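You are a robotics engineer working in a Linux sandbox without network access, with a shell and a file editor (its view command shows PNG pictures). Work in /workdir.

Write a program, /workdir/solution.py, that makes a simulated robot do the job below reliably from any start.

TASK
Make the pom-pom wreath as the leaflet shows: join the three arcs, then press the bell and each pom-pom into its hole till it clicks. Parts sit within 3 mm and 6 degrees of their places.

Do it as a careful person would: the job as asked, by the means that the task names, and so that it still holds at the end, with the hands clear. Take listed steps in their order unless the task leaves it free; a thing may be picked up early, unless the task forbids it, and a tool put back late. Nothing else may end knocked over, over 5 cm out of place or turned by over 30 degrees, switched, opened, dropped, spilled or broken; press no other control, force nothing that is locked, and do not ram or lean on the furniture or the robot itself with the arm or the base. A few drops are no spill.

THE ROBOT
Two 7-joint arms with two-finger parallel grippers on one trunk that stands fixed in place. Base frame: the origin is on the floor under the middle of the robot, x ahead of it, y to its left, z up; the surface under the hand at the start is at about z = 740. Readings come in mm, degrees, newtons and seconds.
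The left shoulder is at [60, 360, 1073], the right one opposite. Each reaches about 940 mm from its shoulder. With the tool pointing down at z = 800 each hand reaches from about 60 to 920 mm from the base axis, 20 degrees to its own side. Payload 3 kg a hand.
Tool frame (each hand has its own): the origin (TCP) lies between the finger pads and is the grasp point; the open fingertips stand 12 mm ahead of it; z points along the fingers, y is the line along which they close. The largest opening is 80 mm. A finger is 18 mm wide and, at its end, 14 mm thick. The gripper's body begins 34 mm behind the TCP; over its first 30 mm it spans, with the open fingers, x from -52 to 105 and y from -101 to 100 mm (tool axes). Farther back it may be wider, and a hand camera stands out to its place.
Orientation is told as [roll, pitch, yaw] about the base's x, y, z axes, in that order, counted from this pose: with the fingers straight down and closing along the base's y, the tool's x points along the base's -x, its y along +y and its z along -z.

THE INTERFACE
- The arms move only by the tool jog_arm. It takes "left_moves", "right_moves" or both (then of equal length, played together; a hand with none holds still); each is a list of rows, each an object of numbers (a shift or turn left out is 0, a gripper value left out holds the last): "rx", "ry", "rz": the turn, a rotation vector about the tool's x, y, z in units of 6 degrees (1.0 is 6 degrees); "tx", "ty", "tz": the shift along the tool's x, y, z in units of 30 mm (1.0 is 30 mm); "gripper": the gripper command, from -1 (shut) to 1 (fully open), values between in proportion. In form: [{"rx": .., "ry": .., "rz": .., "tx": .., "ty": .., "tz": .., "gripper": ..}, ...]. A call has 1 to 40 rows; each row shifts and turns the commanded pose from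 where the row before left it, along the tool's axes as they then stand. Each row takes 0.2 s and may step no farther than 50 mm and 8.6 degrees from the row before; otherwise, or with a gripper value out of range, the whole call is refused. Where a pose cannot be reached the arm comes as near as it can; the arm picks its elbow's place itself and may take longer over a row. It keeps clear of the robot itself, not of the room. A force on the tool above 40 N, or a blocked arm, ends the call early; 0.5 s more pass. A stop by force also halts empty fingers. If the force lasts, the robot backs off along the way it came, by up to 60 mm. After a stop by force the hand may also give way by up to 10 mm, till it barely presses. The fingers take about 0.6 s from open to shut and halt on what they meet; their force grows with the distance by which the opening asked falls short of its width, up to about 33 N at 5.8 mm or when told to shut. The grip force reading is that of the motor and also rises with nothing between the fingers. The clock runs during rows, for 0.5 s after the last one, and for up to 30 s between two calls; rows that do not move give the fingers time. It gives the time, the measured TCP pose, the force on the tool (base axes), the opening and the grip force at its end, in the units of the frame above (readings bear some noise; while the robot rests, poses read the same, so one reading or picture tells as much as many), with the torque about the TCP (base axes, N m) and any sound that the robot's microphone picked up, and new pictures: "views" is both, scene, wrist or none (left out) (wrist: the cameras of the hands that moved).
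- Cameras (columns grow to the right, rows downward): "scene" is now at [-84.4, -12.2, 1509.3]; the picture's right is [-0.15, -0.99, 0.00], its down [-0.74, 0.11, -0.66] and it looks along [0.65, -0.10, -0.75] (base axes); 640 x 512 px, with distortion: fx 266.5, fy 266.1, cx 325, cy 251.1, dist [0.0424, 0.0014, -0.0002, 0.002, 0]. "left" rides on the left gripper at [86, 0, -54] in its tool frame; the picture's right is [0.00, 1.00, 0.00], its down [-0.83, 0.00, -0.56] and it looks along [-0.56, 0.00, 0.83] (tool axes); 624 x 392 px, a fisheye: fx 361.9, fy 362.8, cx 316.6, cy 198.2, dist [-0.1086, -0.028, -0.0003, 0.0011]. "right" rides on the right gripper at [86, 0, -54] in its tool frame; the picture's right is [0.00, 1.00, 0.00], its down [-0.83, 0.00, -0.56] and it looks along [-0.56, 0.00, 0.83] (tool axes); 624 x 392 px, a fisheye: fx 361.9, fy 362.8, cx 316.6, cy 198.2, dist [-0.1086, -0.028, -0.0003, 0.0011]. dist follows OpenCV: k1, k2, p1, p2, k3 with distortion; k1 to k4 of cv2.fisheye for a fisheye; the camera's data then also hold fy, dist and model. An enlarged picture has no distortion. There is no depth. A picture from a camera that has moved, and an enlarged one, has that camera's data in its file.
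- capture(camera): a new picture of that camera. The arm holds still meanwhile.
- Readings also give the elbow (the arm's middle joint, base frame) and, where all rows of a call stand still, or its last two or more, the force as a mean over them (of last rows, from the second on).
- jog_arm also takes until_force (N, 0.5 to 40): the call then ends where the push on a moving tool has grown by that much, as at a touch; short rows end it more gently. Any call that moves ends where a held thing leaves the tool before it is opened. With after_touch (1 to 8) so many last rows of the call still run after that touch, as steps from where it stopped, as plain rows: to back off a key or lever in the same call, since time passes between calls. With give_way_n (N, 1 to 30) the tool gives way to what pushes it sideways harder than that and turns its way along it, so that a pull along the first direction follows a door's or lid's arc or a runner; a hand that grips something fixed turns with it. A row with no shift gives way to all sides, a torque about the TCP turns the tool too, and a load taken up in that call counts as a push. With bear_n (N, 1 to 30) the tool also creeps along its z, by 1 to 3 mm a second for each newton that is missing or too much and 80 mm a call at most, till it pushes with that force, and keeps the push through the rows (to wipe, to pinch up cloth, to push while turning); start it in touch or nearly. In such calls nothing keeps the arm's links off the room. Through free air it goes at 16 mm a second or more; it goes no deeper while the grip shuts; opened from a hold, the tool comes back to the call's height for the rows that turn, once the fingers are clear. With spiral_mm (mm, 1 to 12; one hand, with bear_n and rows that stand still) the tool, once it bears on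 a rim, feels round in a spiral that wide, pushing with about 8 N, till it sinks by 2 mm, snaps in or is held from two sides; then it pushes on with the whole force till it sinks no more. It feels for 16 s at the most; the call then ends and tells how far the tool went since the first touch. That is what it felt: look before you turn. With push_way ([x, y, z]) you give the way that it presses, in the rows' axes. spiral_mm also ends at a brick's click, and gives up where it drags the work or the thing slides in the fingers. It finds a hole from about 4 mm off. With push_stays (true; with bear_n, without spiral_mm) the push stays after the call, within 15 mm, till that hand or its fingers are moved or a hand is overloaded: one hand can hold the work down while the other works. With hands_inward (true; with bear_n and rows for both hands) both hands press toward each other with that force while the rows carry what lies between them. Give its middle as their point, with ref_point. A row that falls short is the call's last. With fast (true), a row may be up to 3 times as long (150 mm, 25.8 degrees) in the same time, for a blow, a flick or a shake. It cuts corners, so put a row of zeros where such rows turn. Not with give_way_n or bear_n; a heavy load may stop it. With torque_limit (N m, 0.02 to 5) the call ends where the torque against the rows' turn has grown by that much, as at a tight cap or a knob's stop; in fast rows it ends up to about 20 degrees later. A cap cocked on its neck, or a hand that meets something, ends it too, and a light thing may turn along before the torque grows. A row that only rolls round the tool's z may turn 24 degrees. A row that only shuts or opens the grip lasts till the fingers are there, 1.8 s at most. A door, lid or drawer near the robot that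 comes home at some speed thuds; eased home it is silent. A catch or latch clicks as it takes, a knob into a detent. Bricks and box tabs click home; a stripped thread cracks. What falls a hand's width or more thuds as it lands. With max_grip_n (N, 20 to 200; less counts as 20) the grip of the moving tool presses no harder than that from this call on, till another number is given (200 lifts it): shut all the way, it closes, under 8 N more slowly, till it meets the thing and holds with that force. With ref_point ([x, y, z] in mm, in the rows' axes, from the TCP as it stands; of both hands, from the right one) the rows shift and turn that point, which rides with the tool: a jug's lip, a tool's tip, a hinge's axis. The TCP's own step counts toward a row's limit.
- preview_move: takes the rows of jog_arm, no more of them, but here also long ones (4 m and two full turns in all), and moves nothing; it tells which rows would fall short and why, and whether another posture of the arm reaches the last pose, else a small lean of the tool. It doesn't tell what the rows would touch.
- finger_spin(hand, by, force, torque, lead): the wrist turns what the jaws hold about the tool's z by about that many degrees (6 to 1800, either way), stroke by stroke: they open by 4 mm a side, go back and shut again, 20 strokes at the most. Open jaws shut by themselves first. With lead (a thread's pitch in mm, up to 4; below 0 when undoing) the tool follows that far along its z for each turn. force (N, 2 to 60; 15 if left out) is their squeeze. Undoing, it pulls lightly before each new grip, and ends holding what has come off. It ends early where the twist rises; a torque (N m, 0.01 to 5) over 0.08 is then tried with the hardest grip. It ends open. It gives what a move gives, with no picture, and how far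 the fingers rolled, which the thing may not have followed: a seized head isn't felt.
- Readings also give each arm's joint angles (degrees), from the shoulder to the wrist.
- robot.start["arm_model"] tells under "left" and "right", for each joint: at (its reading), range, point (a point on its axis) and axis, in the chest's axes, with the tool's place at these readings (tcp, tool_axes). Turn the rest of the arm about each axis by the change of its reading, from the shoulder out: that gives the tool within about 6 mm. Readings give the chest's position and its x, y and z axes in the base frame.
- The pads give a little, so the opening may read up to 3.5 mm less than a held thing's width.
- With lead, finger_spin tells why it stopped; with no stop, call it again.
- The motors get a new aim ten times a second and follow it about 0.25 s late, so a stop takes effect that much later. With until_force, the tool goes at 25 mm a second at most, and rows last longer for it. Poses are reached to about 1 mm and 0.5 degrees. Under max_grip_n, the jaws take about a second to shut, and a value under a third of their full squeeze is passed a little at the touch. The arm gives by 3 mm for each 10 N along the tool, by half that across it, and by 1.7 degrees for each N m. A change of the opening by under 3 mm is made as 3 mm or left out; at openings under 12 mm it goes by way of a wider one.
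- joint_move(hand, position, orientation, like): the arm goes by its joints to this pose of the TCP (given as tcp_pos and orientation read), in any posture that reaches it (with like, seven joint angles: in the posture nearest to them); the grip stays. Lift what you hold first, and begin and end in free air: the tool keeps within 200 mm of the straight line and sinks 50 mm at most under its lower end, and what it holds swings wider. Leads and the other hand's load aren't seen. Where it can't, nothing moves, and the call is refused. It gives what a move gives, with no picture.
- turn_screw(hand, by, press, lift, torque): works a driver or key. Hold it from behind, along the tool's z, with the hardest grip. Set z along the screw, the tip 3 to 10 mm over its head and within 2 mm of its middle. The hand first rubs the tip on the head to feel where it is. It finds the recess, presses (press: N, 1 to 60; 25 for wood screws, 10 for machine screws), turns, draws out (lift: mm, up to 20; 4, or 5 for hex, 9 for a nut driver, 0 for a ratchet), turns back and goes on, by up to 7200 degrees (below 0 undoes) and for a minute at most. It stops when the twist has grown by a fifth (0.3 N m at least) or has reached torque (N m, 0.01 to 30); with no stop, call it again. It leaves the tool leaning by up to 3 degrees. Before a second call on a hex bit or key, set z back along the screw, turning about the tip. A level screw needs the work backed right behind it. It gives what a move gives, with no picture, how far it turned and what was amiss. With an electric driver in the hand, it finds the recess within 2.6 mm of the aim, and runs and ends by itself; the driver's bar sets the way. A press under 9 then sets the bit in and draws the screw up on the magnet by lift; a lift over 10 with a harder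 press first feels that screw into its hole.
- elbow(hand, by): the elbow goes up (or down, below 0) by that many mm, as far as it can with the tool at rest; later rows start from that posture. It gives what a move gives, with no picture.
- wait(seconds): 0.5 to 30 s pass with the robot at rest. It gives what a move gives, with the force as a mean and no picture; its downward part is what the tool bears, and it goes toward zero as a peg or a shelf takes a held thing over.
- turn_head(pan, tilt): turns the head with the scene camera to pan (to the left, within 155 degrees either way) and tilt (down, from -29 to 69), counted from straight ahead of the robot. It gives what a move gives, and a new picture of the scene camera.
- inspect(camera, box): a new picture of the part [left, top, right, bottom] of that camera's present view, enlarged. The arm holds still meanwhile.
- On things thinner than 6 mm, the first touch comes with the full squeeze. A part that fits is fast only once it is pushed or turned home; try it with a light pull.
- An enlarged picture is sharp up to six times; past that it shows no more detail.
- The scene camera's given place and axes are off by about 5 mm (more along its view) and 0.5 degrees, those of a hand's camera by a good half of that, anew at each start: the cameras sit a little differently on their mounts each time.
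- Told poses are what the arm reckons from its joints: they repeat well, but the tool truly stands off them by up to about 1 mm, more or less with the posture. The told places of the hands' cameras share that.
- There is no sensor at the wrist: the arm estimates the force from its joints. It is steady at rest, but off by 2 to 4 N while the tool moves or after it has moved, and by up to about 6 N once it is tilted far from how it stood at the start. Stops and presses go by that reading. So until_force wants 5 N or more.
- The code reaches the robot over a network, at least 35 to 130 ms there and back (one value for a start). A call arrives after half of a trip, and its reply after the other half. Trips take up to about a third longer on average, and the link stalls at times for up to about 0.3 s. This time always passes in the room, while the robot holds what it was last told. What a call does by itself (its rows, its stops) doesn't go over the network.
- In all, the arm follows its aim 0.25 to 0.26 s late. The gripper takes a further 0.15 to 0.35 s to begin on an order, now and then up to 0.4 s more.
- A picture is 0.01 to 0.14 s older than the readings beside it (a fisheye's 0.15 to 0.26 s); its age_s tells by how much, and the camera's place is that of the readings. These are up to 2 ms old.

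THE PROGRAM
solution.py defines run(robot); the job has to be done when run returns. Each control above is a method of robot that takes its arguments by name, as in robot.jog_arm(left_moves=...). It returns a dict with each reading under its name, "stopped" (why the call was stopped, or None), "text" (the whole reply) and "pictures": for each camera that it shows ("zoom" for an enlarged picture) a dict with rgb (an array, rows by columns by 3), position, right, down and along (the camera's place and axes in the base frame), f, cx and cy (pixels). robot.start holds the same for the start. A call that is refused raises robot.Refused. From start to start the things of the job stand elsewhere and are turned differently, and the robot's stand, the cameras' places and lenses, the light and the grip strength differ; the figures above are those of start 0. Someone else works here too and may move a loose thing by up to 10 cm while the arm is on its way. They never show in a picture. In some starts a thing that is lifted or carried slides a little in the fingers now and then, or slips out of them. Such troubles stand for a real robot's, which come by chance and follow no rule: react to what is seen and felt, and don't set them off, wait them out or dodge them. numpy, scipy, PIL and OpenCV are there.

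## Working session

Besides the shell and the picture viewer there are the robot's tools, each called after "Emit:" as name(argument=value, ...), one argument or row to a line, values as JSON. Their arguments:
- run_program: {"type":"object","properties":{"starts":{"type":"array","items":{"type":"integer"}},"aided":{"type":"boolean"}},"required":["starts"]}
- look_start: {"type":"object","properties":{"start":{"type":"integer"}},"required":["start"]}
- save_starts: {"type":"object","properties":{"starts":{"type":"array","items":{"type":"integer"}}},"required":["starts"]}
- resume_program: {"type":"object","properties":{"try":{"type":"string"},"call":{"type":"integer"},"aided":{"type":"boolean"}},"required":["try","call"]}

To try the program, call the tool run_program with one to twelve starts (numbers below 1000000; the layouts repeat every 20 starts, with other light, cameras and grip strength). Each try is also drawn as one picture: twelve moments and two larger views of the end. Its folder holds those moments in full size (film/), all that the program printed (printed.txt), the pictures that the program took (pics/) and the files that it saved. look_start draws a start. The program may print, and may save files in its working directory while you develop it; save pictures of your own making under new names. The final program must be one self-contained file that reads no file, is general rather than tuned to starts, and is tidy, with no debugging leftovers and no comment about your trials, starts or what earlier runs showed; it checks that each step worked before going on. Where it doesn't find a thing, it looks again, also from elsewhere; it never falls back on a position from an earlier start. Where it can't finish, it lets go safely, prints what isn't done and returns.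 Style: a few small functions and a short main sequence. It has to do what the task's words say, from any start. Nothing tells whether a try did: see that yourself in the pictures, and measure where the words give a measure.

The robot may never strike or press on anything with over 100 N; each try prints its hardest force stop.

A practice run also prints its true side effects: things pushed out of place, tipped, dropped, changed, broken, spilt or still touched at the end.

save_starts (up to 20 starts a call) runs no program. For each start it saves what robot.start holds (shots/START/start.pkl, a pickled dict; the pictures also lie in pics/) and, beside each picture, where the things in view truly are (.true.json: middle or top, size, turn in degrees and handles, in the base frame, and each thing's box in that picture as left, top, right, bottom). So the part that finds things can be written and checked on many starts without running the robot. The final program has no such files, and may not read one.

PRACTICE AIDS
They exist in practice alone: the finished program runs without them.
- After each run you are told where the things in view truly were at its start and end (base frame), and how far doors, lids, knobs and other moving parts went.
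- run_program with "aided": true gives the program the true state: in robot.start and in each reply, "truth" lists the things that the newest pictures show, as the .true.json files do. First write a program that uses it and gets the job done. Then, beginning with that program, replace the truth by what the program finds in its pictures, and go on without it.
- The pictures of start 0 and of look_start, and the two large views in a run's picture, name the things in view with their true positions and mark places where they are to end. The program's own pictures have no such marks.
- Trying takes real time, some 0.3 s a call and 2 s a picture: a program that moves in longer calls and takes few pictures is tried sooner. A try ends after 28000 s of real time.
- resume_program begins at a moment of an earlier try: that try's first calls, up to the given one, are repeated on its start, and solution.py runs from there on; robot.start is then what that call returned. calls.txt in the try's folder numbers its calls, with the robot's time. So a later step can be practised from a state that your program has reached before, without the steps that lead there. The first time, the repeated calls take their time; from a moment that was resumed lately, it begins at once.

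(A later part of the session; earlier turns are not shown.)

View /workdir/runs/027_start41/tiles.png

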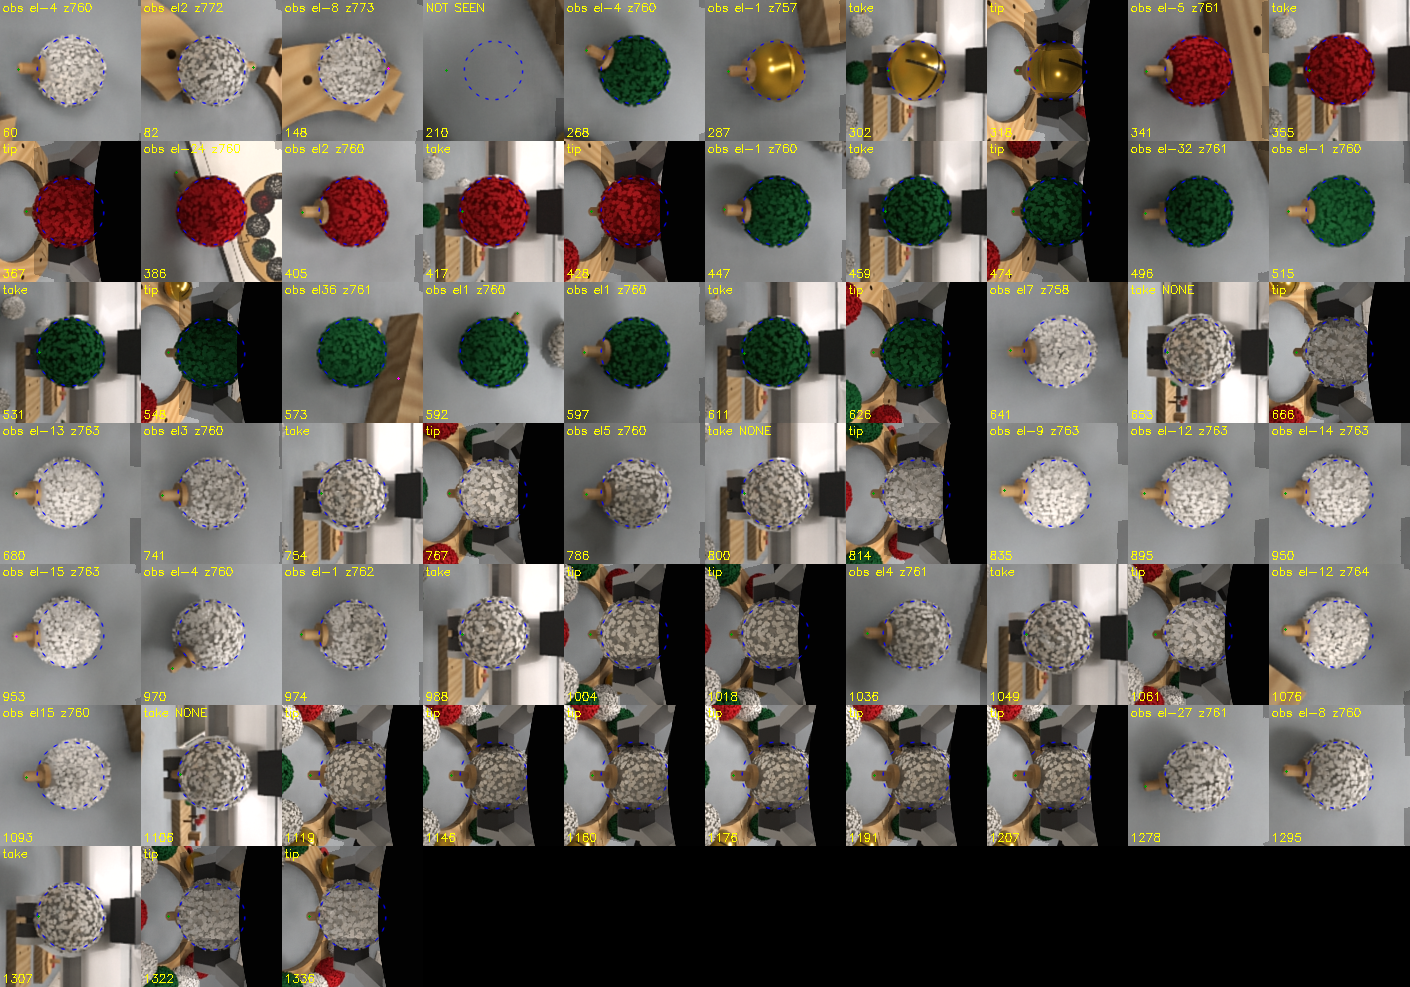

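```bash
cd /workdir && ls && wc -l s[1-7]*.py && cat s1_base.py
```

```text
__pycache__
build.sh
camlib.py
dev.py
devlog.py
devrun.py
e1.py
e2.py
e3.py
exp.py
exp_survey.py
lib0.py
lib1.py
mont.py
pics
resume.py
runs
s1_base.py
s2_survey.py
s3_close.py
s4_rig.py
s5_plan.py
s6_skills.py
s7_main.py
shots
solution.py
start0
t1.py
t10.py
t11.py
t12.py
t13.py
t14.py
t15.py
t16.py
t17.py
t18.py
t2.py
t3.py
t4.py
t5.py
t6.py
t7.py
t8.py
t9.py
truth.py
v
  298 s1_base.py
  278 s2_survey.py
  194 s3_close.py
  122 s4_rig.py
  201 s5_plan.py
  378 s6_skills.py
   59 s7_main.py
 1530 total
"""Make the pom-pom wreath: join the three arcs, then press in the bell and the pom-poms.

The hand cameras survey the table and are calibrated on the drilled holes. A bell or pom-pom
lies on its side, so one hand pinches its peg and the other takes the ball along the peg's
axis and presses it home. Lengths are in mm and angles in degrees, in the base frame.
"""
from contextlib import suppress
from dataclasses import dataclass, field, replace
from functools import cache, partial
from itertools import islice, product

import cv2
import numpy as np
from scipy import ndimage
from scipy.cluster.hierarchy import fclusterdata
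from scipy.optimize import least_squares
from scipy.spatial.transform import Rotation

# The kit. An arc's own frame has its origin in the ring's middle and its x axis through the
# arc's middle; the tab is at +60 degrees and the socket at -60.
TABLE, ARC_TOP, BLOCK_TOP = 740.0, 752.0, 762.0
INNER, HOLE_CIRCLE, OUTER = 66.0, 88.0, 110.0
ARC_HOLES = (45, 15, -15, -45)
LOOP_ANGLE, LOOP_AT, LOOP_RADIUS = -15, 119.0, 11.0
BLOCK_SIZE = (185.0, 120.0)
RADIUS = {"bell": 17.5, "red": 20.0, "green": 20.0, "white": 20.0}
NAME = {"bell": "bell", "red": "red pom-pom", "green": "green pom-pom", "white": "white pom-pom"}
COLLAR, PEG = 3.0, 12.0  # how far their ends stand out from the ball
PEG_WIDTH, SEAT_DEPTH = 5.5, PEG - COLLAR
# The leaflet's steps 4 to 7; the holes are counted round the ring from the one at the loop.
LEAFLET = (("bell", (0,)), ("red", (4, 8)), ("green", (2, 6, 10)), ("white", (1, 3, 5, 7, 9, 11)))

HANDS = ("left", "right")
SIDE = {"left": 1, "right": -1}
OTHER = {"left": "right", "right": "left"}
X, Y, UP = np.eye(3)


class Setback(Exception):
    """A step did not work; it may be tried again."""


# ---------------------------------------------------------------- geometry

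def unit(vector):
    return vector / np.linalg.norm(vector, axis=-1, keepdims=True)


def heading(angle):
    """The level unit vector(s) at that angle from the x axis."""
    angle = np.radians(angle)
    return np.stack([np.cos(angle), np.sin(angle), np.zeros_like(angle)], -1)


def bearing(vector):
    return np.degrees(np.arctan2(vector[..., 1], vector[..., 0]))


def wrapped(angle):
    return (angle + 180) % 360 - 180


def level_distance(a, b):
    return np.linalg.norm((a - b)[..., :2], axis=-1)


def at_height(point, z):
    return np.array([point[0], point[1], z], float)


def turn(vector):
    """The rotation matrix of a rotation vector in degrees."""
    return Rotation.from_rotvec(vector, degrees=True).as_matrix()


def tool_axes(yaw, pitch=0.0, roll=0.0):
    """Axes (columns) of a tool that points down; a positive pitch raises its camera."""
    return turn(UP * yaw) @ np.diag([-1.0, 1.0, -1.0]) @ turn(Y * pitch) @ turn(X * roll)


@dataclass
class Pose:
    at: np.ndarray
    axes: np.ndarray

    def shifted(self, shift):
        return Pose(self.at + shift, self.axes)

    def backed(self, distance):
        return self.shifted(-distance * self.axes[:, 2])

    def angle_to(self, other):
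        return np.degrees(Rotation.from_matrix(self.axes.T @ other.axes).magnitude())

    def to_base(self, points):
        return self.at + points @ self.axes.T

    def to_tool(self, points):
        return (points - self.at) @ self.axes

    def inverse(self):
        return Pose(self.to_tool(np.zeros(3)), self.axes.T)

    def __matmul__(self, other):
        return Pose(self.to_base(other.at), self.axes @ other.axes)


@dataclass(eq=False)
class Ball:
    """The bell or a pom-pom; peg is the way its peg points, once that has been seen."""
    kind: str
    at: np.ndarray
    peg: np.ndarray = field(default_factory=lambda: np.zeros(3))
    peg_is_sure: bool = False
    evidence: np.ndarray = 0.0
    sightings: list = field(default_factory=list)

    @property
    def radius(self):
        return RADIUS[self.kind]

    @property
    def tip(self):
        return self.at + self.peg * (self.radius + PEG)

    def moved_by(self, pose):
        return Ball(self.kind, pose.to_base(self.at), pose.axes @ self.peg, self.peg_is_sure)

    def outline(self, margin=0):
        return self.at + (self.radius + margin) * heading(np.arange(0, 360, 20))

    def spheres(self):
        """Middles and radii of spheres that cover the ball and its peg."""
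        return [(self.at, self.radius)] + [(self.at + self.peg * (self.radius + out), 5.0) for out in (2, 8)]


@dataclass(eq=False)
class Arc:
    """One arc, or several that are joined on at the first one's tab."""
    centre: np.ndarray
    angle: float
    count: int = 1
    has_loop: bool = False

    @property
    def frame(self):
        return Pose(self.centre, turn(UP * self.angle))

    def set_frame(self, frame):
        self.centre, self.angle = at_height(frame.at, ARC_TOP), float(bearing(frame.axes[:, 0]))

    def next_arc(self):
        return Arc(self.centre, self.angle + 120 * self.count)

    def point(self, angle, radius=HOLE_CIRCLE):
        return self.centre + np.asarray(radius)[..., None] * heading(self.angle + np.asarray(angle))

    def holes(self):
        return self.point([a + 120 * i for i in range(self.count) for a in ARC_HOLES])

    def hole(self, k):
        return self.point(LOOP_ANGLE + 30 * k)

    def outline(self):
        end = 120 * self.count - 60
        sweep = np.linspace(-60, end, 24 * self.count)
        parts = [self.point(sweep, OUTER), self.point(sweep[::-1], INNER)]
        if self.count < 3:
            parts.insert(1, self.point([end, end + 7, end + 8, end], [95, 99, 79, 81]))
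            parts.append(self.point([-60, -52, -53, -60], [81, 79, 99, 95]))
        return np.vstack(parts)

    def loop(self, radius=LOOP_RADIUS):
        return self.point(LOOP_ANGLE, LOOP_AT) + radius * heading(np.arange(0, 360, 30))


# ---------------------------------------------------------------- pictures

@dataclass
class Camera:
    """What is learnt of a hand camera: how it sits off its told place, and the table's colour."""
    shift: np.ndarray = field(default_factory=lambda: np.zeros(3))
    twist: np.ndarray = field(default_factory=lambda: np.zeros(3))
    grey: np.ndarray = field(default_factory=lambda: np.ones(3))


class View:
    """A hand camera's picture, with the fingers that stand in it masked out."""

    def __init__(self, picture, camera, fingers=()):
        self.picture, self.camera = picture, camera
        self.told_axes = unit(np.array([picture[k] for k in ("right", "down", "along")], float))
        self.clear = np.ones(picture["rgb"].shape[:2], np.uint8)
        for corners in fingers:
            cv2.fillConvexPoly(self.clear, cv2.convexHull(self.project(corners).astype(np.int32)), 0)

    @property
    def at(self):
        return self.picture["position"] + self.camera.shift @ self.told_axes

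    @property
    def axes(self):
        return turn(self.camera.twist).T @ self.told_axes

    def project(self, points):
        p = self.picture
        x, y, z = np.moveaxis((points - self.at) @ self.axes.T, -1, 0)
        off = np.hypot(x, y) + 1e-9
        angle = np.minimum(np.arctan2(off, z), 1.3)
        if p.get("model") == "fisheye":
            scale = angle * np.polyval([*p["dist"][::-1], 1], angle ** 2) / off
        else:
            scale = np.tan(angle) / off
        return np.stack([p["f"] * x * scale + p["cx"], p.get("fy", p["f"]) * y * scale + p["cy"]], -1)

    def sample(self, points):
        """The white-balanced colours at a grid of points, and which of the points are in view."""
        pixels = self.project(points).astype(np.float32)
        rgb = cv2.remap(self.picture["rgb"], pixels, None, cv2.INTER_LINEAR).astype(np.float32)
        seen = cv2.remap(self.clear, pixels, None, cv2.INTER_NEAREST) > 0
        seen &= unit(points - self.at) @ self.axes[2] > np.cos(np.radians(58))
        return (rgb + 3) / self.camera.grey.astype(np.float32), seen


def grid(middle, half, step, across=X, along=Y):
    ticks = np.arange(-half, half + step / 2, step)
    return middle + ticks[:, None, None] * across + ticks[None, :, None] * along


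def disc(radius):
    ticks = np.arange(-int(radius), int(radius) + 1)
    return (np.hypot(ticks[:, None], ticks) <= radius).astype(np.uint8)


def ramp(values, low, high):
    return np.clip((values - low) / (high - low), 0, 1)


def tints(rgb):
    """How much redder than blue, and than green, each colour is."""
    logs = np.log(rgb)
    return logs[..., 0] - logs[..., 2], logs[..., 0] - logs[..., 1]


def appearance(rgb, seen):
    """Four layers: the two tints, the log brightness, and fine texture (a lone edge has little)."""
    logs = np.log(rgb.mean(-1) + 10)
    fine = cv2.GaussianBlur(logs, (0, 0), 0.8) - cv2.GaussianBlur(logs, (0, 0), 2)
    spread = np.clip(cv2.GaussianBlur(abs(fine), (0, 0), 1.5) * 4000, 0, 255).astype(np.uint8)
    smooth = cv2.GaussianBlur(rgb, (0, 0), 0.8)
    bright = np.log(smooth[..., 1] / np.median(rgb[seen, 1]))
    return np.array([*tints(smooth), bright, cv2.medianBlur(spread, 7) / 4000], np.float32)


def is_wood(warm, red):
    return (warm > 0.27) & (red > 0.1 * warm) & (red < 0.75 * warm)


def ball_masks(layers, step):
    """Where the appearance layers look like each kind of ball."""
    warm, red, bright, rough = layers
    levels = np.clip(128 + 100 * bright, 0, 255).astype(np.uint8)
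    glare = levels > cv2.medianBlur(levels, 2 * int(50 / step) + 1) + 18.0
    pale = (warm < 0.27) & (abs(red) < 0.12) & (bright > -0.2)
    return {"bell": (warm > 0.85) & (red < 0.7) & (bright > -0.9),
            "red": (red > 1.0) & (rough > 0.008),
            "green": (red < -0.5) & (rough > 0.008),
            "white": pale & (rough > 0.008) & ((warm > 0.02) | glare)}


def dark_spots(rgb, seen, step):
    """Grid places (fractional indices) of the drilled holes in a picture of the wood's plane."""
    bright = cv2.GaussianBlur(rgb[..., 0], (0, 0), 0.3 / step)
    dark = 1 - bright / cv2.morphologyEx(bright, cv2.MORPH_CLOSE, disc(5.5 / step))
    wood = is_wood(*tints(rgb)) & seen
    _, _, stats, middles = cv2.connectedComponentsWithStats(((dark > 0.25) & seen).astype(np.uint8))
    rim = heading(np.arange(0, 360, 20))[:, :2] * 5.5 / step
    reach = int(5 / step)
    ticks = np.arange(-reach, reach + 1)
    spots = []
    for (_, _, *sides, area), middle in zip(stats, middles[:, ::-1]):
        if not (14 <= area * step ** 2 <= 55 and 4 <= min(sides) * step and max(sides) * step <= 9.5):
            continue
        if ndimage.map_coordinates(wood, (middle + rim).T, order=0).mean() < 0.9:
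            continue
        i, j = np.rint(middle).astype(int)
        weight = ramp(dark[i - reach:i + reach + 1, j - reach:j + reach + 1], 0.15, 0.35)
        if weight.shape == (len(ticks), len(ticks)):
            weight = weight * disc(reach)
            spots.append([i + weight.sum(1) @ ticks / weight.sum(), j + weight.sum(0) @ ticks / weight.sum()])
    return np.reshape(spots, (-1, 2))


def find_holes(view, plane):
    """The holes that a view shows, as points of a plane grid."""
    across, along = plane[1, 0] - plane[0, 0], plane[0, 1] - plane[0, 0]
    spots = dark_spots(*view.sample(plane), np.linalg.norm(across))
    return plane[0, 0] + spots @ np.array([across, along])
```

```bash
cd /workdir && cat s2_survey.py s3_close.py
```

```text
# ---------------------------------------------------------------- the survey of the table

MAP_CORNER, MAP_SHAPE, CELL = np.array([160.0, -780.0, 0.0]), (450, 780), 2.0


def table_plane(z, step=CELL):
    rows, columns = (np.arange(n * CELL / step) * step for n in MAP_SHAPE)
    return MAP_CORNER + UP * z + rows[:, None, None] * X + columns[None, :, None] * Y


def to_cells(points):
    return (points - MAP_CORNER)[..., :2] / CELL


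def paint(canvas, outline, value=1):
    corners = np.rint(to_cells(outline)[:, ::-1] * 16).astype(np.int32)
    return cv2.fillPoly(canvas, [corners], value, shift=4)


def learn_greys(views):
    """The table fills most of the survey: its colour is each camera's white balance."""
    plane = table_plane(TABLE, 8.0)
    for camera in {id(view.camera): view.camera for view in views}.values():
        samples = [view.sample(plane) for view in views if view.camera is camera]
        colours = np.vstack([rgb[seen] for rgb, seen in samples])
        grey = np.exp(np.median(np.log(colours / colours[:, 1:2]), axis=0))
        camera.grey = camera.grey * grey


def calibrate(views):
    """Find how the hand cameras sit on their mounts, from holes that show in several views."""
    cameras = list({id(view.camera): view.camera for view in views}.values())
    found = [find_holes(view, table_plane((ARC_TOP + BLOCK_TOP) / 2, 1.0)) for view in views]
    points = np.vstack(found)
    if len(points) < 30:
        raise Setback("too few holes show to calibrate the cameras")
    in_view = np.repeat(np.arange(len(views)), [len(holes) for holes in found])
    groups = fclusterdata(points[:, :2], 14, "distance")
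    shared = np.bincount(groups)[groups] > 1
    points, in_view = points[shared], in_view[shared]
    hole = np.unique(groups[shared], return_inverse=True)[1]
    of_camera = np.array([view.camera is cameras[1] for view in views], int)[in_view]
    told_axes = np.array([view.told_axes for view in views])[in_view]
    told_at = np.array([view.picture["position"] for view in views])[in_view]
    rays = np.array([views[v].axes @ (p - views[v].at) for v, p in zip(in_view, points)])

    def misfit(values, height_slack):
        shifts, twists, sways, holes = np.split(values.reshape(-1, 3), [2, 4, 4 + len(views)])
        ways = Rotation.from_rotvec(twists[of_camera], degrees=True).apply(rays)
        ways = np.einsum("nji,nj->ni", told_axes, ways)
        gaps = holes[hole] - told_at - sways[in_view] - np.einsum("nji,nj->ni", told_axes, shifts[of_camera])
        misses = gaps[:, :2] - ways[:, :2] * gaps[:, 2:] / ways[:, 2:]
        heights = np.minimum(abs(holes[:, 2] - ARC_TOP), abs(holes[:, 2] - BLOCK_TOP))
        return np.concatenate([misses.ravel() / 0.2, shifts.ravel() / 4, twists.ravel() / 0.3,
                               sways.ravel() / 0.5, heights / height_slack])

    means = [points[hole == i].mean(0) for i in range(hole.max() + 1)]
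    values = np.concatenate([np.zeros(3 * (4 + len(views))), np.ravel(means)])
    for height_slack in (30, 0.5):
        values = least_squares(misfit, values, loss="soft_l1", args=(height_slack,), max_nfev=40).x
    for i, camera in enumerate(cameras):
        camera.shift, camera.twist = values.reshape(-1, 3)[[i, 2 + i]]


def fuse(views, z, tint_limit):
    """The views' mean appearance on a level plane, against the table's; and where it was seen."""
    plane = table_plane(z, CELL / 2)
    total, weights = np.zeros((4,) + MAP_SHAPE), np.zeros(MAP_SHAPE)
    for view in views:
        rgb, seen = view.sample(plane)
        layers = appearance(rgb, seen)[:, ::2, ::2]
        layers[:2] = np.clip(layers[:2], -tint_limit, tint_limit)
        nearness = (view.at[2] - z) / np.linalg.norm(plane[::2, ::2] - view.at, axis=-1)
        weight = cv2.erode(seen[::2, ::2].astype(np.uint8), disc(4)) * nearness ** 4
        total += weight * layers
        weights += weight
    mean = total / (weights + 1e-9)
    mean[:3] -= np.median(mean[:3, (weights > 0.3) & (mean[3] < 0.006)], axis=1)[:, None, None]
    return mean, weights > 0.01


def match(mask, kernel):
    return cv2.filter2D(mask.astype(np.float32), -1, kernel.astype(np.float32), borderType=cv2.BORDER_CONSTANT)


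def spot_balls(layers):
    """The round patches of each kind, each with a score of up to 1."""
    for kind, mask in ball_masks(layers, CELL).items():
        core = disc((RADIUS[kind] - 4) / CELL)
        rim = disc(33 / CELL) - np.pad(disc(27 / CELL), 3)
        score = cv2.GaussianBlur(match(mask, core / core.sum()) - match(mask, rim / rim.sum()), (0, 0), 1.5)
        for cell in np.argwhere((score > 0.55) & (score == cv2.dilate(score, disc(28 / CELL)))):
            yield score[tuple(cell)], Ball(kind, at_height(MAP_CORNER[:2] + CELL * cell, 760))


def opened(mask, radius):
    return cv2.morphologyEx(mask.astype(np.uint8), cv2.MORPH_OPEN, disc(radius / CELL)) > 0


def closed(mask, radius):
    return cv2.morphologyEx(mask.astype(np.uint8), cv2.MORPH_CLOSE, disc(radius / CELL)) > 0


def depth_in(mask):
    return CELL * cv2.distanceTransform(mask.astype(np.uint8), cv2.DIST_L2, 5)


def grown(mask, margin):
    return cv2.dilate(mask.astype(np.uint8), disc(margin / CELL)) > 0


def footprint(outlines, shape=MAP_SHAPE):
    canvas = np.zeros(shape, np.uint8)
    for outline in outlines:
        paint(canvas, outline)
    return canvas > 0


def fit_shapes(wood, hidden, outline_of, angles, least):
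    """Places and angles at which a shape covers wood and has little wood round it, best first."""
    reach = int(135 / CELL)
    middle = MAP_CORNER + CELL * reach * (X + Y)
    best, best_angle = np.zeros(MAP_SHAPE), np.zeros(MAP_SHAPE)
    for angle in angles:
        inside = footprint([outline_of(middle, angle)], (2 * reach + 1,) * 2)
        border = grown(inside, 12) & ~grown(inside, 4)
        score = match(np.where(hidden, 0.8, wood), inside / inside.sum())
        score -= match(wood & ~hidden, border / border.sum())
        best_angle[score > best] = angle
        best = np.maximum(best, score)
    taken = np.zeros(MAP_SHAPE, bool)
    peaks = np.argwhere((best > least) & (best == cv2.dilate(best, disc(3))))
    for cell in sorted(map(tuple, peaks), key=lambda cell: -best[cell]):
        place = at_height(MAP_CORNER[:2] + CELL * np.array(cell), ARC_TOP)
        inside = footprint([outline_of(place, best_angle[cell])])
        if taken[inside].mean() < 0.25:
            taken |= inside
            yield place, best_angle[cell]


def block_outline(middle, angle):
    corners = np.array([[1, 1], [1, -1], [-1, -1], [-1, 1]]) * BLOCK_SIZE / 2
    return middle + corners @ heading([angle, angle + 90])


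def spot_arcs(wood, hidden, count):
    """Arcs, or runs of that many joined arcs, best first."""
    def arc_round(middle, angle):
        return Arc(middle - 35 * (3 - count) * heading(angle + 60 * (count - 1)), angle, count)

    angles = range(0, 360, 2) if count < 3 else [0]
    for fit in fit_shapes(wood, hidden, lambda *place: arc_round(*place).outline(), angles, 0.62):
        yield arc_round(*fit)


def spot_ring(scene, wood, red, hidden, balls):
    """Find the joined arcs again; the loop and the seated balls tell how they are turned."""
    def likeness(ring):
        seated = [min([20] + [level_distance(ball.at, ring.hole(k)) for ball in balls if ball.kind == kind])
                  for k, kind in scene.filled.items()]
        return (height_at(red, ring.loop(8)).mean() + 3 * height_at(wood | hidden, ring.holes()).mean()
                - sum(seated) / 40 - abs(wrapped(ring.angle - scene.ring.angle)) / 900)

    fit = next(spot_arcs(wood, hidden, scene.ring.count), scene.ring)
    turns = range(0, 360, 120 if fit.count < 3 else 1)
    return max((replace(fit, angle=fit.angle + by, has_loop=True) for by in turns), key=likeness)


def foreign_heights(foreign, paper):
    """A guess at what else stands on the table: it rises steeply inward, a leaflet from its foot."""
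    rows = np.arange(MAP_SHAPE[0])[:, None]
    behind_foot = CELL * (rows - np.maximum.accumulate(np.where(paper, 0, rows)))
    return TABLE + np.minimum(2 * np.maximum(depth_in(foreign), behind_foot) + 10 * foreign, 275)


@dataclass
class Scene:
    """What is known of the table. The ring is the hanger arc with what is joined to it so far."""
    fixed: np.ndarray = None
    blocks: list = field(default_factory=list)
    arcs: list = field(default_factory=list)
    balls: list = field(default_factory=list)
    ring: Arc = None
    site: Arc = None
    filled: dict = field(default_factory=dict)
    unclicked: list = field(default_factory=list)
    doubted: list = field(default_factory=list)

    def is_doubted(self, ball):
        """Whether a close look has found nothing where the survey shows this ball."""
        return any(other.kind == ball.kind and level_distance(other.at, ball.at) < 10 for other in self.doubted)

    def all_arcs(self):
        return self.arcs + [self.ring] * (self.ring is not None)

    def seated(self):
        return [Ball(kind, self.ring.hole(k) + UP * (RADIUS[kind] + 1), -UP) for k, kind in self.filled.items()]

    def still_loose(self, kind):
        return len(dict(LEAFLET)[kind]) - list(self.filled.values()).count(kind)

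    def likely(self, kind):
        return sorted((ball for ball in self.balls if ball.kind == kind), key=self.is_doubted)[:self.still_loose(kind)]

    def wood_heights(self, without=()):
        heights = np.full(MAP_SHAPE, TABLE)
        for arc in self.all_arcs():
            if arc not in without:
                heights[footprint([arc.outline()] + [arc.loop()] * arc.has_loop)] = ARC_TOP
        heights[footprint(self.blocks)] = BLOCK_TOP
        return heights

    def heights(self, without=()):
        heights = np.maximum(self.fixed, self.wood_heights(without))
        for ball in self.balls + self.seated():
            if ball not in without:
                for centre, radius in ball.spheres():
                    raise_dome(heights, centre, radius)
        return heights


def raise_dome(heights, centre, radius):
    cells = np.argwhere(disc(radius / CELL + 1)) - int(radius / CELL + 1) + np.rint(to_cells(centre)).astype(int)
    cells = np.clip(cells, 0, np.array(MAP_SHAPE) - 1)
    rise = radius ** 2 - (CELL * np.linalg.norm(cells - to_cells(centre), axis=1)) ** 2
    np.maximum.at(heights, tuple(cells[rise > 0].T), centre[2] + np.sqrt(rise[rise > 0]))


def height_at(heights, points):
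    cells = np.clip(np.rint(to_cells(points)).astype(int), 0, np.array(MAP_SHAPE) - 1)
    return heights[..., cells[..., 0], cells[..., 1]]


def map_wood(scene, high, low, balls):
    hidden = footprint(ball.outline(2) for ball in balls)
    blocks = fit_shapes(closed(is_wood(*high[:2]), 4), hidden, block_outline, range(0, 180, 2), 0.74)
    scene.blocks = [block_outline(*fit) for fit in islice(blocks, 2)]
    red = low[1] > 0.35
    wood = closed(is_wood(*low[:2]) & ~red, 4) & ~footprint(scene.blocks)
    joined = scene.ring.count if scene.ring and scene.ring.count > 1 else 0
    scene.ring = scene.site = spot_ring(scene, wood, red & ~hidden, hidden, balls) if joined else None
    if joined:
        wood &= ~grown(footprint([scene.ring.outline()]), 2)
    scene.arcs = list(islice(spot_arcs(wood, hidden, 1), 3 - joined))
    for arc in scene.arcs:
        arc.has_loop = not joined and bool(height_at(red & ~hidden, arc.loop(8)).mean() > 0.2)


def map_balls(scene, patches, busy):
    """Keep the likeliest patches; those on a leaflet or another kit are unlikely."""
    under = scene.wood_heights()
    depth = depth_in(opened(closed(busy & ~grown(under > TABLE, 16), 10), 40))
    doubt = 0.15 * (depth > 0) + depth / 100
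    ranked = sorted(((score - height_at(doubt, ball.at), ball) for score, ball in patches), key=lambda pair: -pair[0])
    balls = [ball for score, ball in ranked if score > 0.52 and abs(ball.at[1]) < 700
             and all(level_distance(ball.at, other.at) > 22 for other in scene.seated())]
    scene.balls = [ball for kind in RADIUS
                   for ball in [ball for ball in balls if ball.kind == kind][:scene.still_loose(kind) + 2]]
    for ball in scene.balls:
        ball.at[2] = height_at(under, ball.at) + ball.radius


def map_table(views, scene):
    """Fill the scene anew from a survey; only the record of what has been assembled is kept."""
    high, _ = fuse(views, BLOCK_TOP, 3.0)
    low, seen = fuse(views, (TABLE + ARC_TOP) / 2, 0.5)
    warm, red, bright, rough = low
    busy = (abs(warm) > 0.09) | (abs(red) > 0.07) | (bright < -0.6) | ~seen
    patches = list(spot_balls(high))
    map_wood(scene, high, low, [ball for score, ball in patches if score > 0.7])
    map_balls(scene, patches, busy | (rough > 0.01) | (bright > 0.45))
    known = (scene.wood_heights() > TABLE) | footprint(ball.outline(2) for ball in scene.balls + scene.seated())
    bulky = opened(busy & ~known, 25)
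    paper = opened(closed(bulky & (warm < 0.3) & (bright > -0.5), 10), 14)
    paper = ndimage.binary_fill_holes(closed(paper, 40))
    scene.fixed = foreign_heights(bulky | opened(busy & ~grown(known, 14), 8), paper)


# ---------------------------------------------------------------- close looks

ARC_FRAME_HOLES = HOLE_CIRCLE * heading(np.array([a + 120 * i for i in range(3) for a in ARC_HOLES]))


def fit_frame(view, frame, count, reach=12.0, tilt_slack=0.3, height_slack=1.0):
    """Refine the frame of an arc, or of joined ones, by its holes; also gives which of them show."""
    holes = ARC_FRAME_HOLES[:4 * count]
    middle = frame.to_base(holes.mean(0))
    found = find_holes(view, grid(middle, 130, 0.4, frame.axes[:, 0], frame.axes[:, 1]))
    gaps = np.linalg.norm(frame.to_base(holes)[:, None] - found, axis=-1)
    shown = np.flatnonzero((gaps < reach).any(1))
    if not len(shown):
        return frame, shown
    rays = unit(found[gaps[shown].argmin(1)] - view.at)
    pivot = frame.to_base(holes[shown].mean(0))

    def moved(values):
        spin = turn(values[3:])
        return Pose(pivot + values[:3] + spin @ (frame.at - pivot), spin @ frame.axes)

    def misfit(values):
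        misses = np.cross(moved(values).to_base(holes[shown]) - view.at, rays)
        return np.concatenate([misses.ravel() / 0.15, values / [5, 5, height_slack, tilt_slack, tilt_slack, 3]])

    fit = least_squares(misfit, np.zeros(6), loss="soft_l1")
    misses = np.linalg.norm(fit.fun[:-6].reshape(-1, 3), axis=1) * 0.15
    return moved(fit.x), shown[misses < 1.2]


def facing(view, middle, half, step):
    """A grid round a point that stands square to the line of sight, and the grid's axes."""
    ray = unit(middle - view.at)
    across = unit(np.cross(view.axes[1], ray))
    axes = np.array([across, np.cross(ray, across), ray])
    return grid(middle, half, step, *axes[:2]), axes


def patch(view, middle, half):
    """The appearance round a point at one pixel a millimetre, what is in view, and the axes."""
    plane, axes = facing(view, middle, half, 0.5)
    rgb, seen = view.sample(plane)
    seen = seen[::2, ::2]
    if seen.mean() < 0.2:
        return np.zeros((4,) + seen.shape, np.float32), seen, axes
    return appearance(cv2.GaussianBlur(rgb, (0, 0), 0.7)[::2, ::2], seen), seen, axes


def peak_of(score):
    """Where a smooth score peaks, between the pixels, counted from the middle."""
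    near = score > score.max() - 0.3 * (score.max() - np.median(score))
    labels = ndimage.label(near)[0]
    weight = (score - score[near].min() + 1e-6) * (labels == labels.flat[score.argmax()])
    return np.array(ndimage.center_of_mass(weight ** 2)) - len(score) // 2


def sight_ball(view, ball, reach):
    """The point, at the ball's distance, at which a view shows a ball of its kind; or None."""
    layers, seen, axes = patch(view, ball.at, reach + 32)
    mask = ball_masks(layers, 1.0)[ball.kind] & seen
    core, rim = disc(ball.radius - 3), disc(30) - np.pad(disc(25), 5)
    shown = match(seen, core / core.sum())
    score = match(mask, core / core.sum()) / (shown + 0.01) - match(mask, rim) / (match(seen, rim) + 1)
    score = (score * (shown > 0.6))[32:-32, 32:-32]
    if score.max() < 0.5:
        return None
    middle = ball.at + peak_of(score) @ axes[:2]
    layers, seen, axes = patch(view, middle, 32)
    return middle + peak_of(outline_contrast(layers, seen, ball.radius)[27:-27, 27:-27]) @ axes[:2]


def outline_contrast(layers, seen, radius):
    """For each middle, how clearly a circle of that radius parts two different appearances."""
    ticks = np.arange(-26, 27)
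    off, sector = np.hypot(ticks[:, None], ticks), np.arctan2(ticks[:, None], ticks) // (np.pi / 8)
    step = (off - radius) * np.exp(-(off - radius) ** 2 / 4)
    features = np.dstack([layers[0] / 0.05, layers[1] / 0.05, layers[2] / 0.25, layers[3] / 0.015])
    contrast = np.zeros(seen.shape)
    for i in range(-8, 8):
        inner, outer = (np.maximum(sign * step, 0) * (sector == i) for sign in (-1, 1))
        jump = np.linalg.norm(match(features, inner / inner.sum() - outer / outer.sum()), axis=-1)
        contrast += np.log1p(jump) * (match(~seen, inner + outer) < 0.1)
    return contrast


def nearest_to_rays(sightings, height):
    """The point nearest to the lines of sight, drawn lightly to a likely height."""
    rows, wanted = [0.4 * UP], [[0.4 * height]]
    for origin, point, weight in sightings:
        ray = unit(point - origin)
        rows.append(weight * (np.eye(3) - np.outer(ray, ray)))
        wanted.append(rows[-1] @ origin)
    return np.linalg.lstsq(np.vstack(rows), np.concatenate(wanted), rcond=None)[0]


def spread_ways(count=1100):
    """Directions spread evenly over the sphere, but for those a resting peg cannot take."""
    rise = 1 - (2 * np.arange(count) + 1) / count
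    ways = heading(np.arange(count) * 137.508) * np.sqrt(1 - rise ** 2)[:, None] + rise[:, None] * UP
    return ways[rise > -0.75]


PEG_WAYS = spread_ways()


def peg_cover(pixels, ways, radius, distance):
    """Which pixels round a ball its collar and peg cover, for each way; all in the axes of a patch."""
    side, away = np.hypot(ways[:, :1], ways[:, 1:2]) + 1e-6, ways[:, 2:]
    along, across = ways[:, :2] / side @ pixels.T, ways[:, [1, 0]] * np.float32([1, -1]) / side @ pixels.T
    covered = np.zeros(along.shape, bool)
    for root, end, half in ((radius - 1.5, radius + COLLAR, 6.8), (radius, radius + PEG, 2.9)):
        scale = distance / (distance + end * away)
        chord = (half * scale) ** 2 - across ** 2
        bulge = np.sqrt(abs(chord)) * abs(away + end / distance * side ** 2)
        covered |= (chord > 0) & (along > root * side * scale - bulge) & (along < end * side * scale + bulge)
    return covered & ((away < 0) | (np.hypot(*pixels.T) > radius))


def peg_evidence(view, ball, wood, ways=PEG_WAYS):
    """How much of the wood colour round a ball a peg would explain, for each of the ways."""
    layers, seen, axes = patch(view, ball.at, 36)
    plane, _ = facing(view, ball.at, 36, 1.0)
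    off = np.linalg.norm(plane - ball.at, axis=-1)
    behind = np.zeros(seen.shape, bool)
    for z in (TABLE + 1, ARC_TOP - 5, ARC_TOP, BLOCK_TOP):
        reach = (z - view.at[2]) / np.minimum(plane[..., 2:] - view.at[2], -1)
        behind |= height_at(wood, view.at + reach * (plane - view.at)) >= z
    masks = ball_masks(layers, 1.0)
    evidence = np.where(is_wood(*layers[:2]), ~behind | (off < ball.radius - 1), -0.7)
    evidence[(masks["red"] | masks["green"] | masks["bell"]) & (off > ball.radius + 2)] = 0
    if ball.kind == "bell":  # its rim and the haloes of its glints have the tint of wood
        inside = off < ball.radius + 2
        brass = inside & (layers[0] > 0.95)
        glint = grown(layers[2] > np.median(layers[2][inside]) + 0.6, 3 * CELL)
        evidence[inside & (glint | (evidence > 0) & ~opened((evidence > 0) & ~brass, 2 * CELL))] = 0
        evidence[brass] = -0.7
    telling = seen & (evidence != 0) & (off < 37)
    pixels = (plane[telling] - ball.at) @ axes[:2].T
    distance = float(np.linalg.norm(ball.at - view.at))
    return peg_cover(np.float32(pixels), np.float32(ways @ axes.T), ball.radius, distance) @ evidence[telling]


def settle_peg(ball):
    """The peg's likeliest way from all evidence so far; it is sure if no other way comes close."""
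    best = ball.evidence.max()
    likely = ball.evidence > best - max(0.15 * best, 6)
    near = likely & (PEG_WAYS @ PEG_WAYS[ball.evidence.argmax()] > np.cos(np.radians(16)))
    ball.peg = unit((ball.evidence[near] - ball.evidence[likely].min() + 1) @ PEG_WAYS[near])
    ball.peg_is_sure = bool(best > 20 and near.sum() >= 0.9 * likely.sum())


def observe(ball, view, scene, reach):
    """Add a view to what is known of a ball's place and its peg; tells whether it shows the ball."""
    point = sight_ball(view, ball, reach)
    if point is None:
        return False
    if np.linalg.norm(point - ball.at) > 6:
        ball.sightings, ball.evidence = [], 0.0
    wood = scene.wood_heights()
    weight = (330 / np.linalg.norm(point - view.at)) ** 2
    ball.sightings.append((view.at, point, weight))
    ball.at = nearest_to_rays(ball.sightings, height_at(wood, point) + ball.radius)
    seen = replace(ball, at=view.at + unit(point - view.at) * np.linalg.norm(ball.at - view.at))
    ball.evidence = ball.evidence + weight * peg_evidence(view, seen, cv2.dilate(wood, disc(2)))
    settle_peg(ball)
    return True


def study_ball(ball, views, scene):
    """Refine a ball's place and find its peg, from the survey's nearest views."""
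    views = [view for view in views if view.sample(grid(ball.at, 30, 15))[1].all()]
    for view in sorted(views, key=lambda view: np.linalg.norm(view.at - ball.at))[:4]:
        observe(ball, view, scene, 14)


def find_tip(view, ball):
    """The point at which a view shows the end of a held ball's peg against the bare table; or None."""
    step = 0.25
    plane, axes = facing(view, ball.tip, 17, step)
    rgb, seen = view.sample(plane)
    wood = is_wood(*tints(cv2.GaussianBlur(rgb, (0, 0), 1.5))) & seen
    *sideways, away = axes @ ball.peg
    outward = unit(np.array(sideways))
    pixels = grid(np.zeros(3), 7, step)[..., :2]
    along, across = pixels @ outward, pixels @ [-outward[1], outward[0]]
    off = np.hypot(np.maximum(along, 0) / max(abs(away), 0.3), across) - PEG_WIDTH / 2
    edge = off * np.exp(-off ** 2 / 2) * (along > -2.5)
    inner, outer = np.maximum(-edge, 0), np.maximum(edge, 0)
    score = match(wood, inner / inner.sum() - outer / outer.sum())[28:-28, 28:-28]
    if score.max() < 0.6:
        return None
    return ball.tip + peak_of(np.maximum(score, 0.7 * score.max())) * step @ axes[:2]
```

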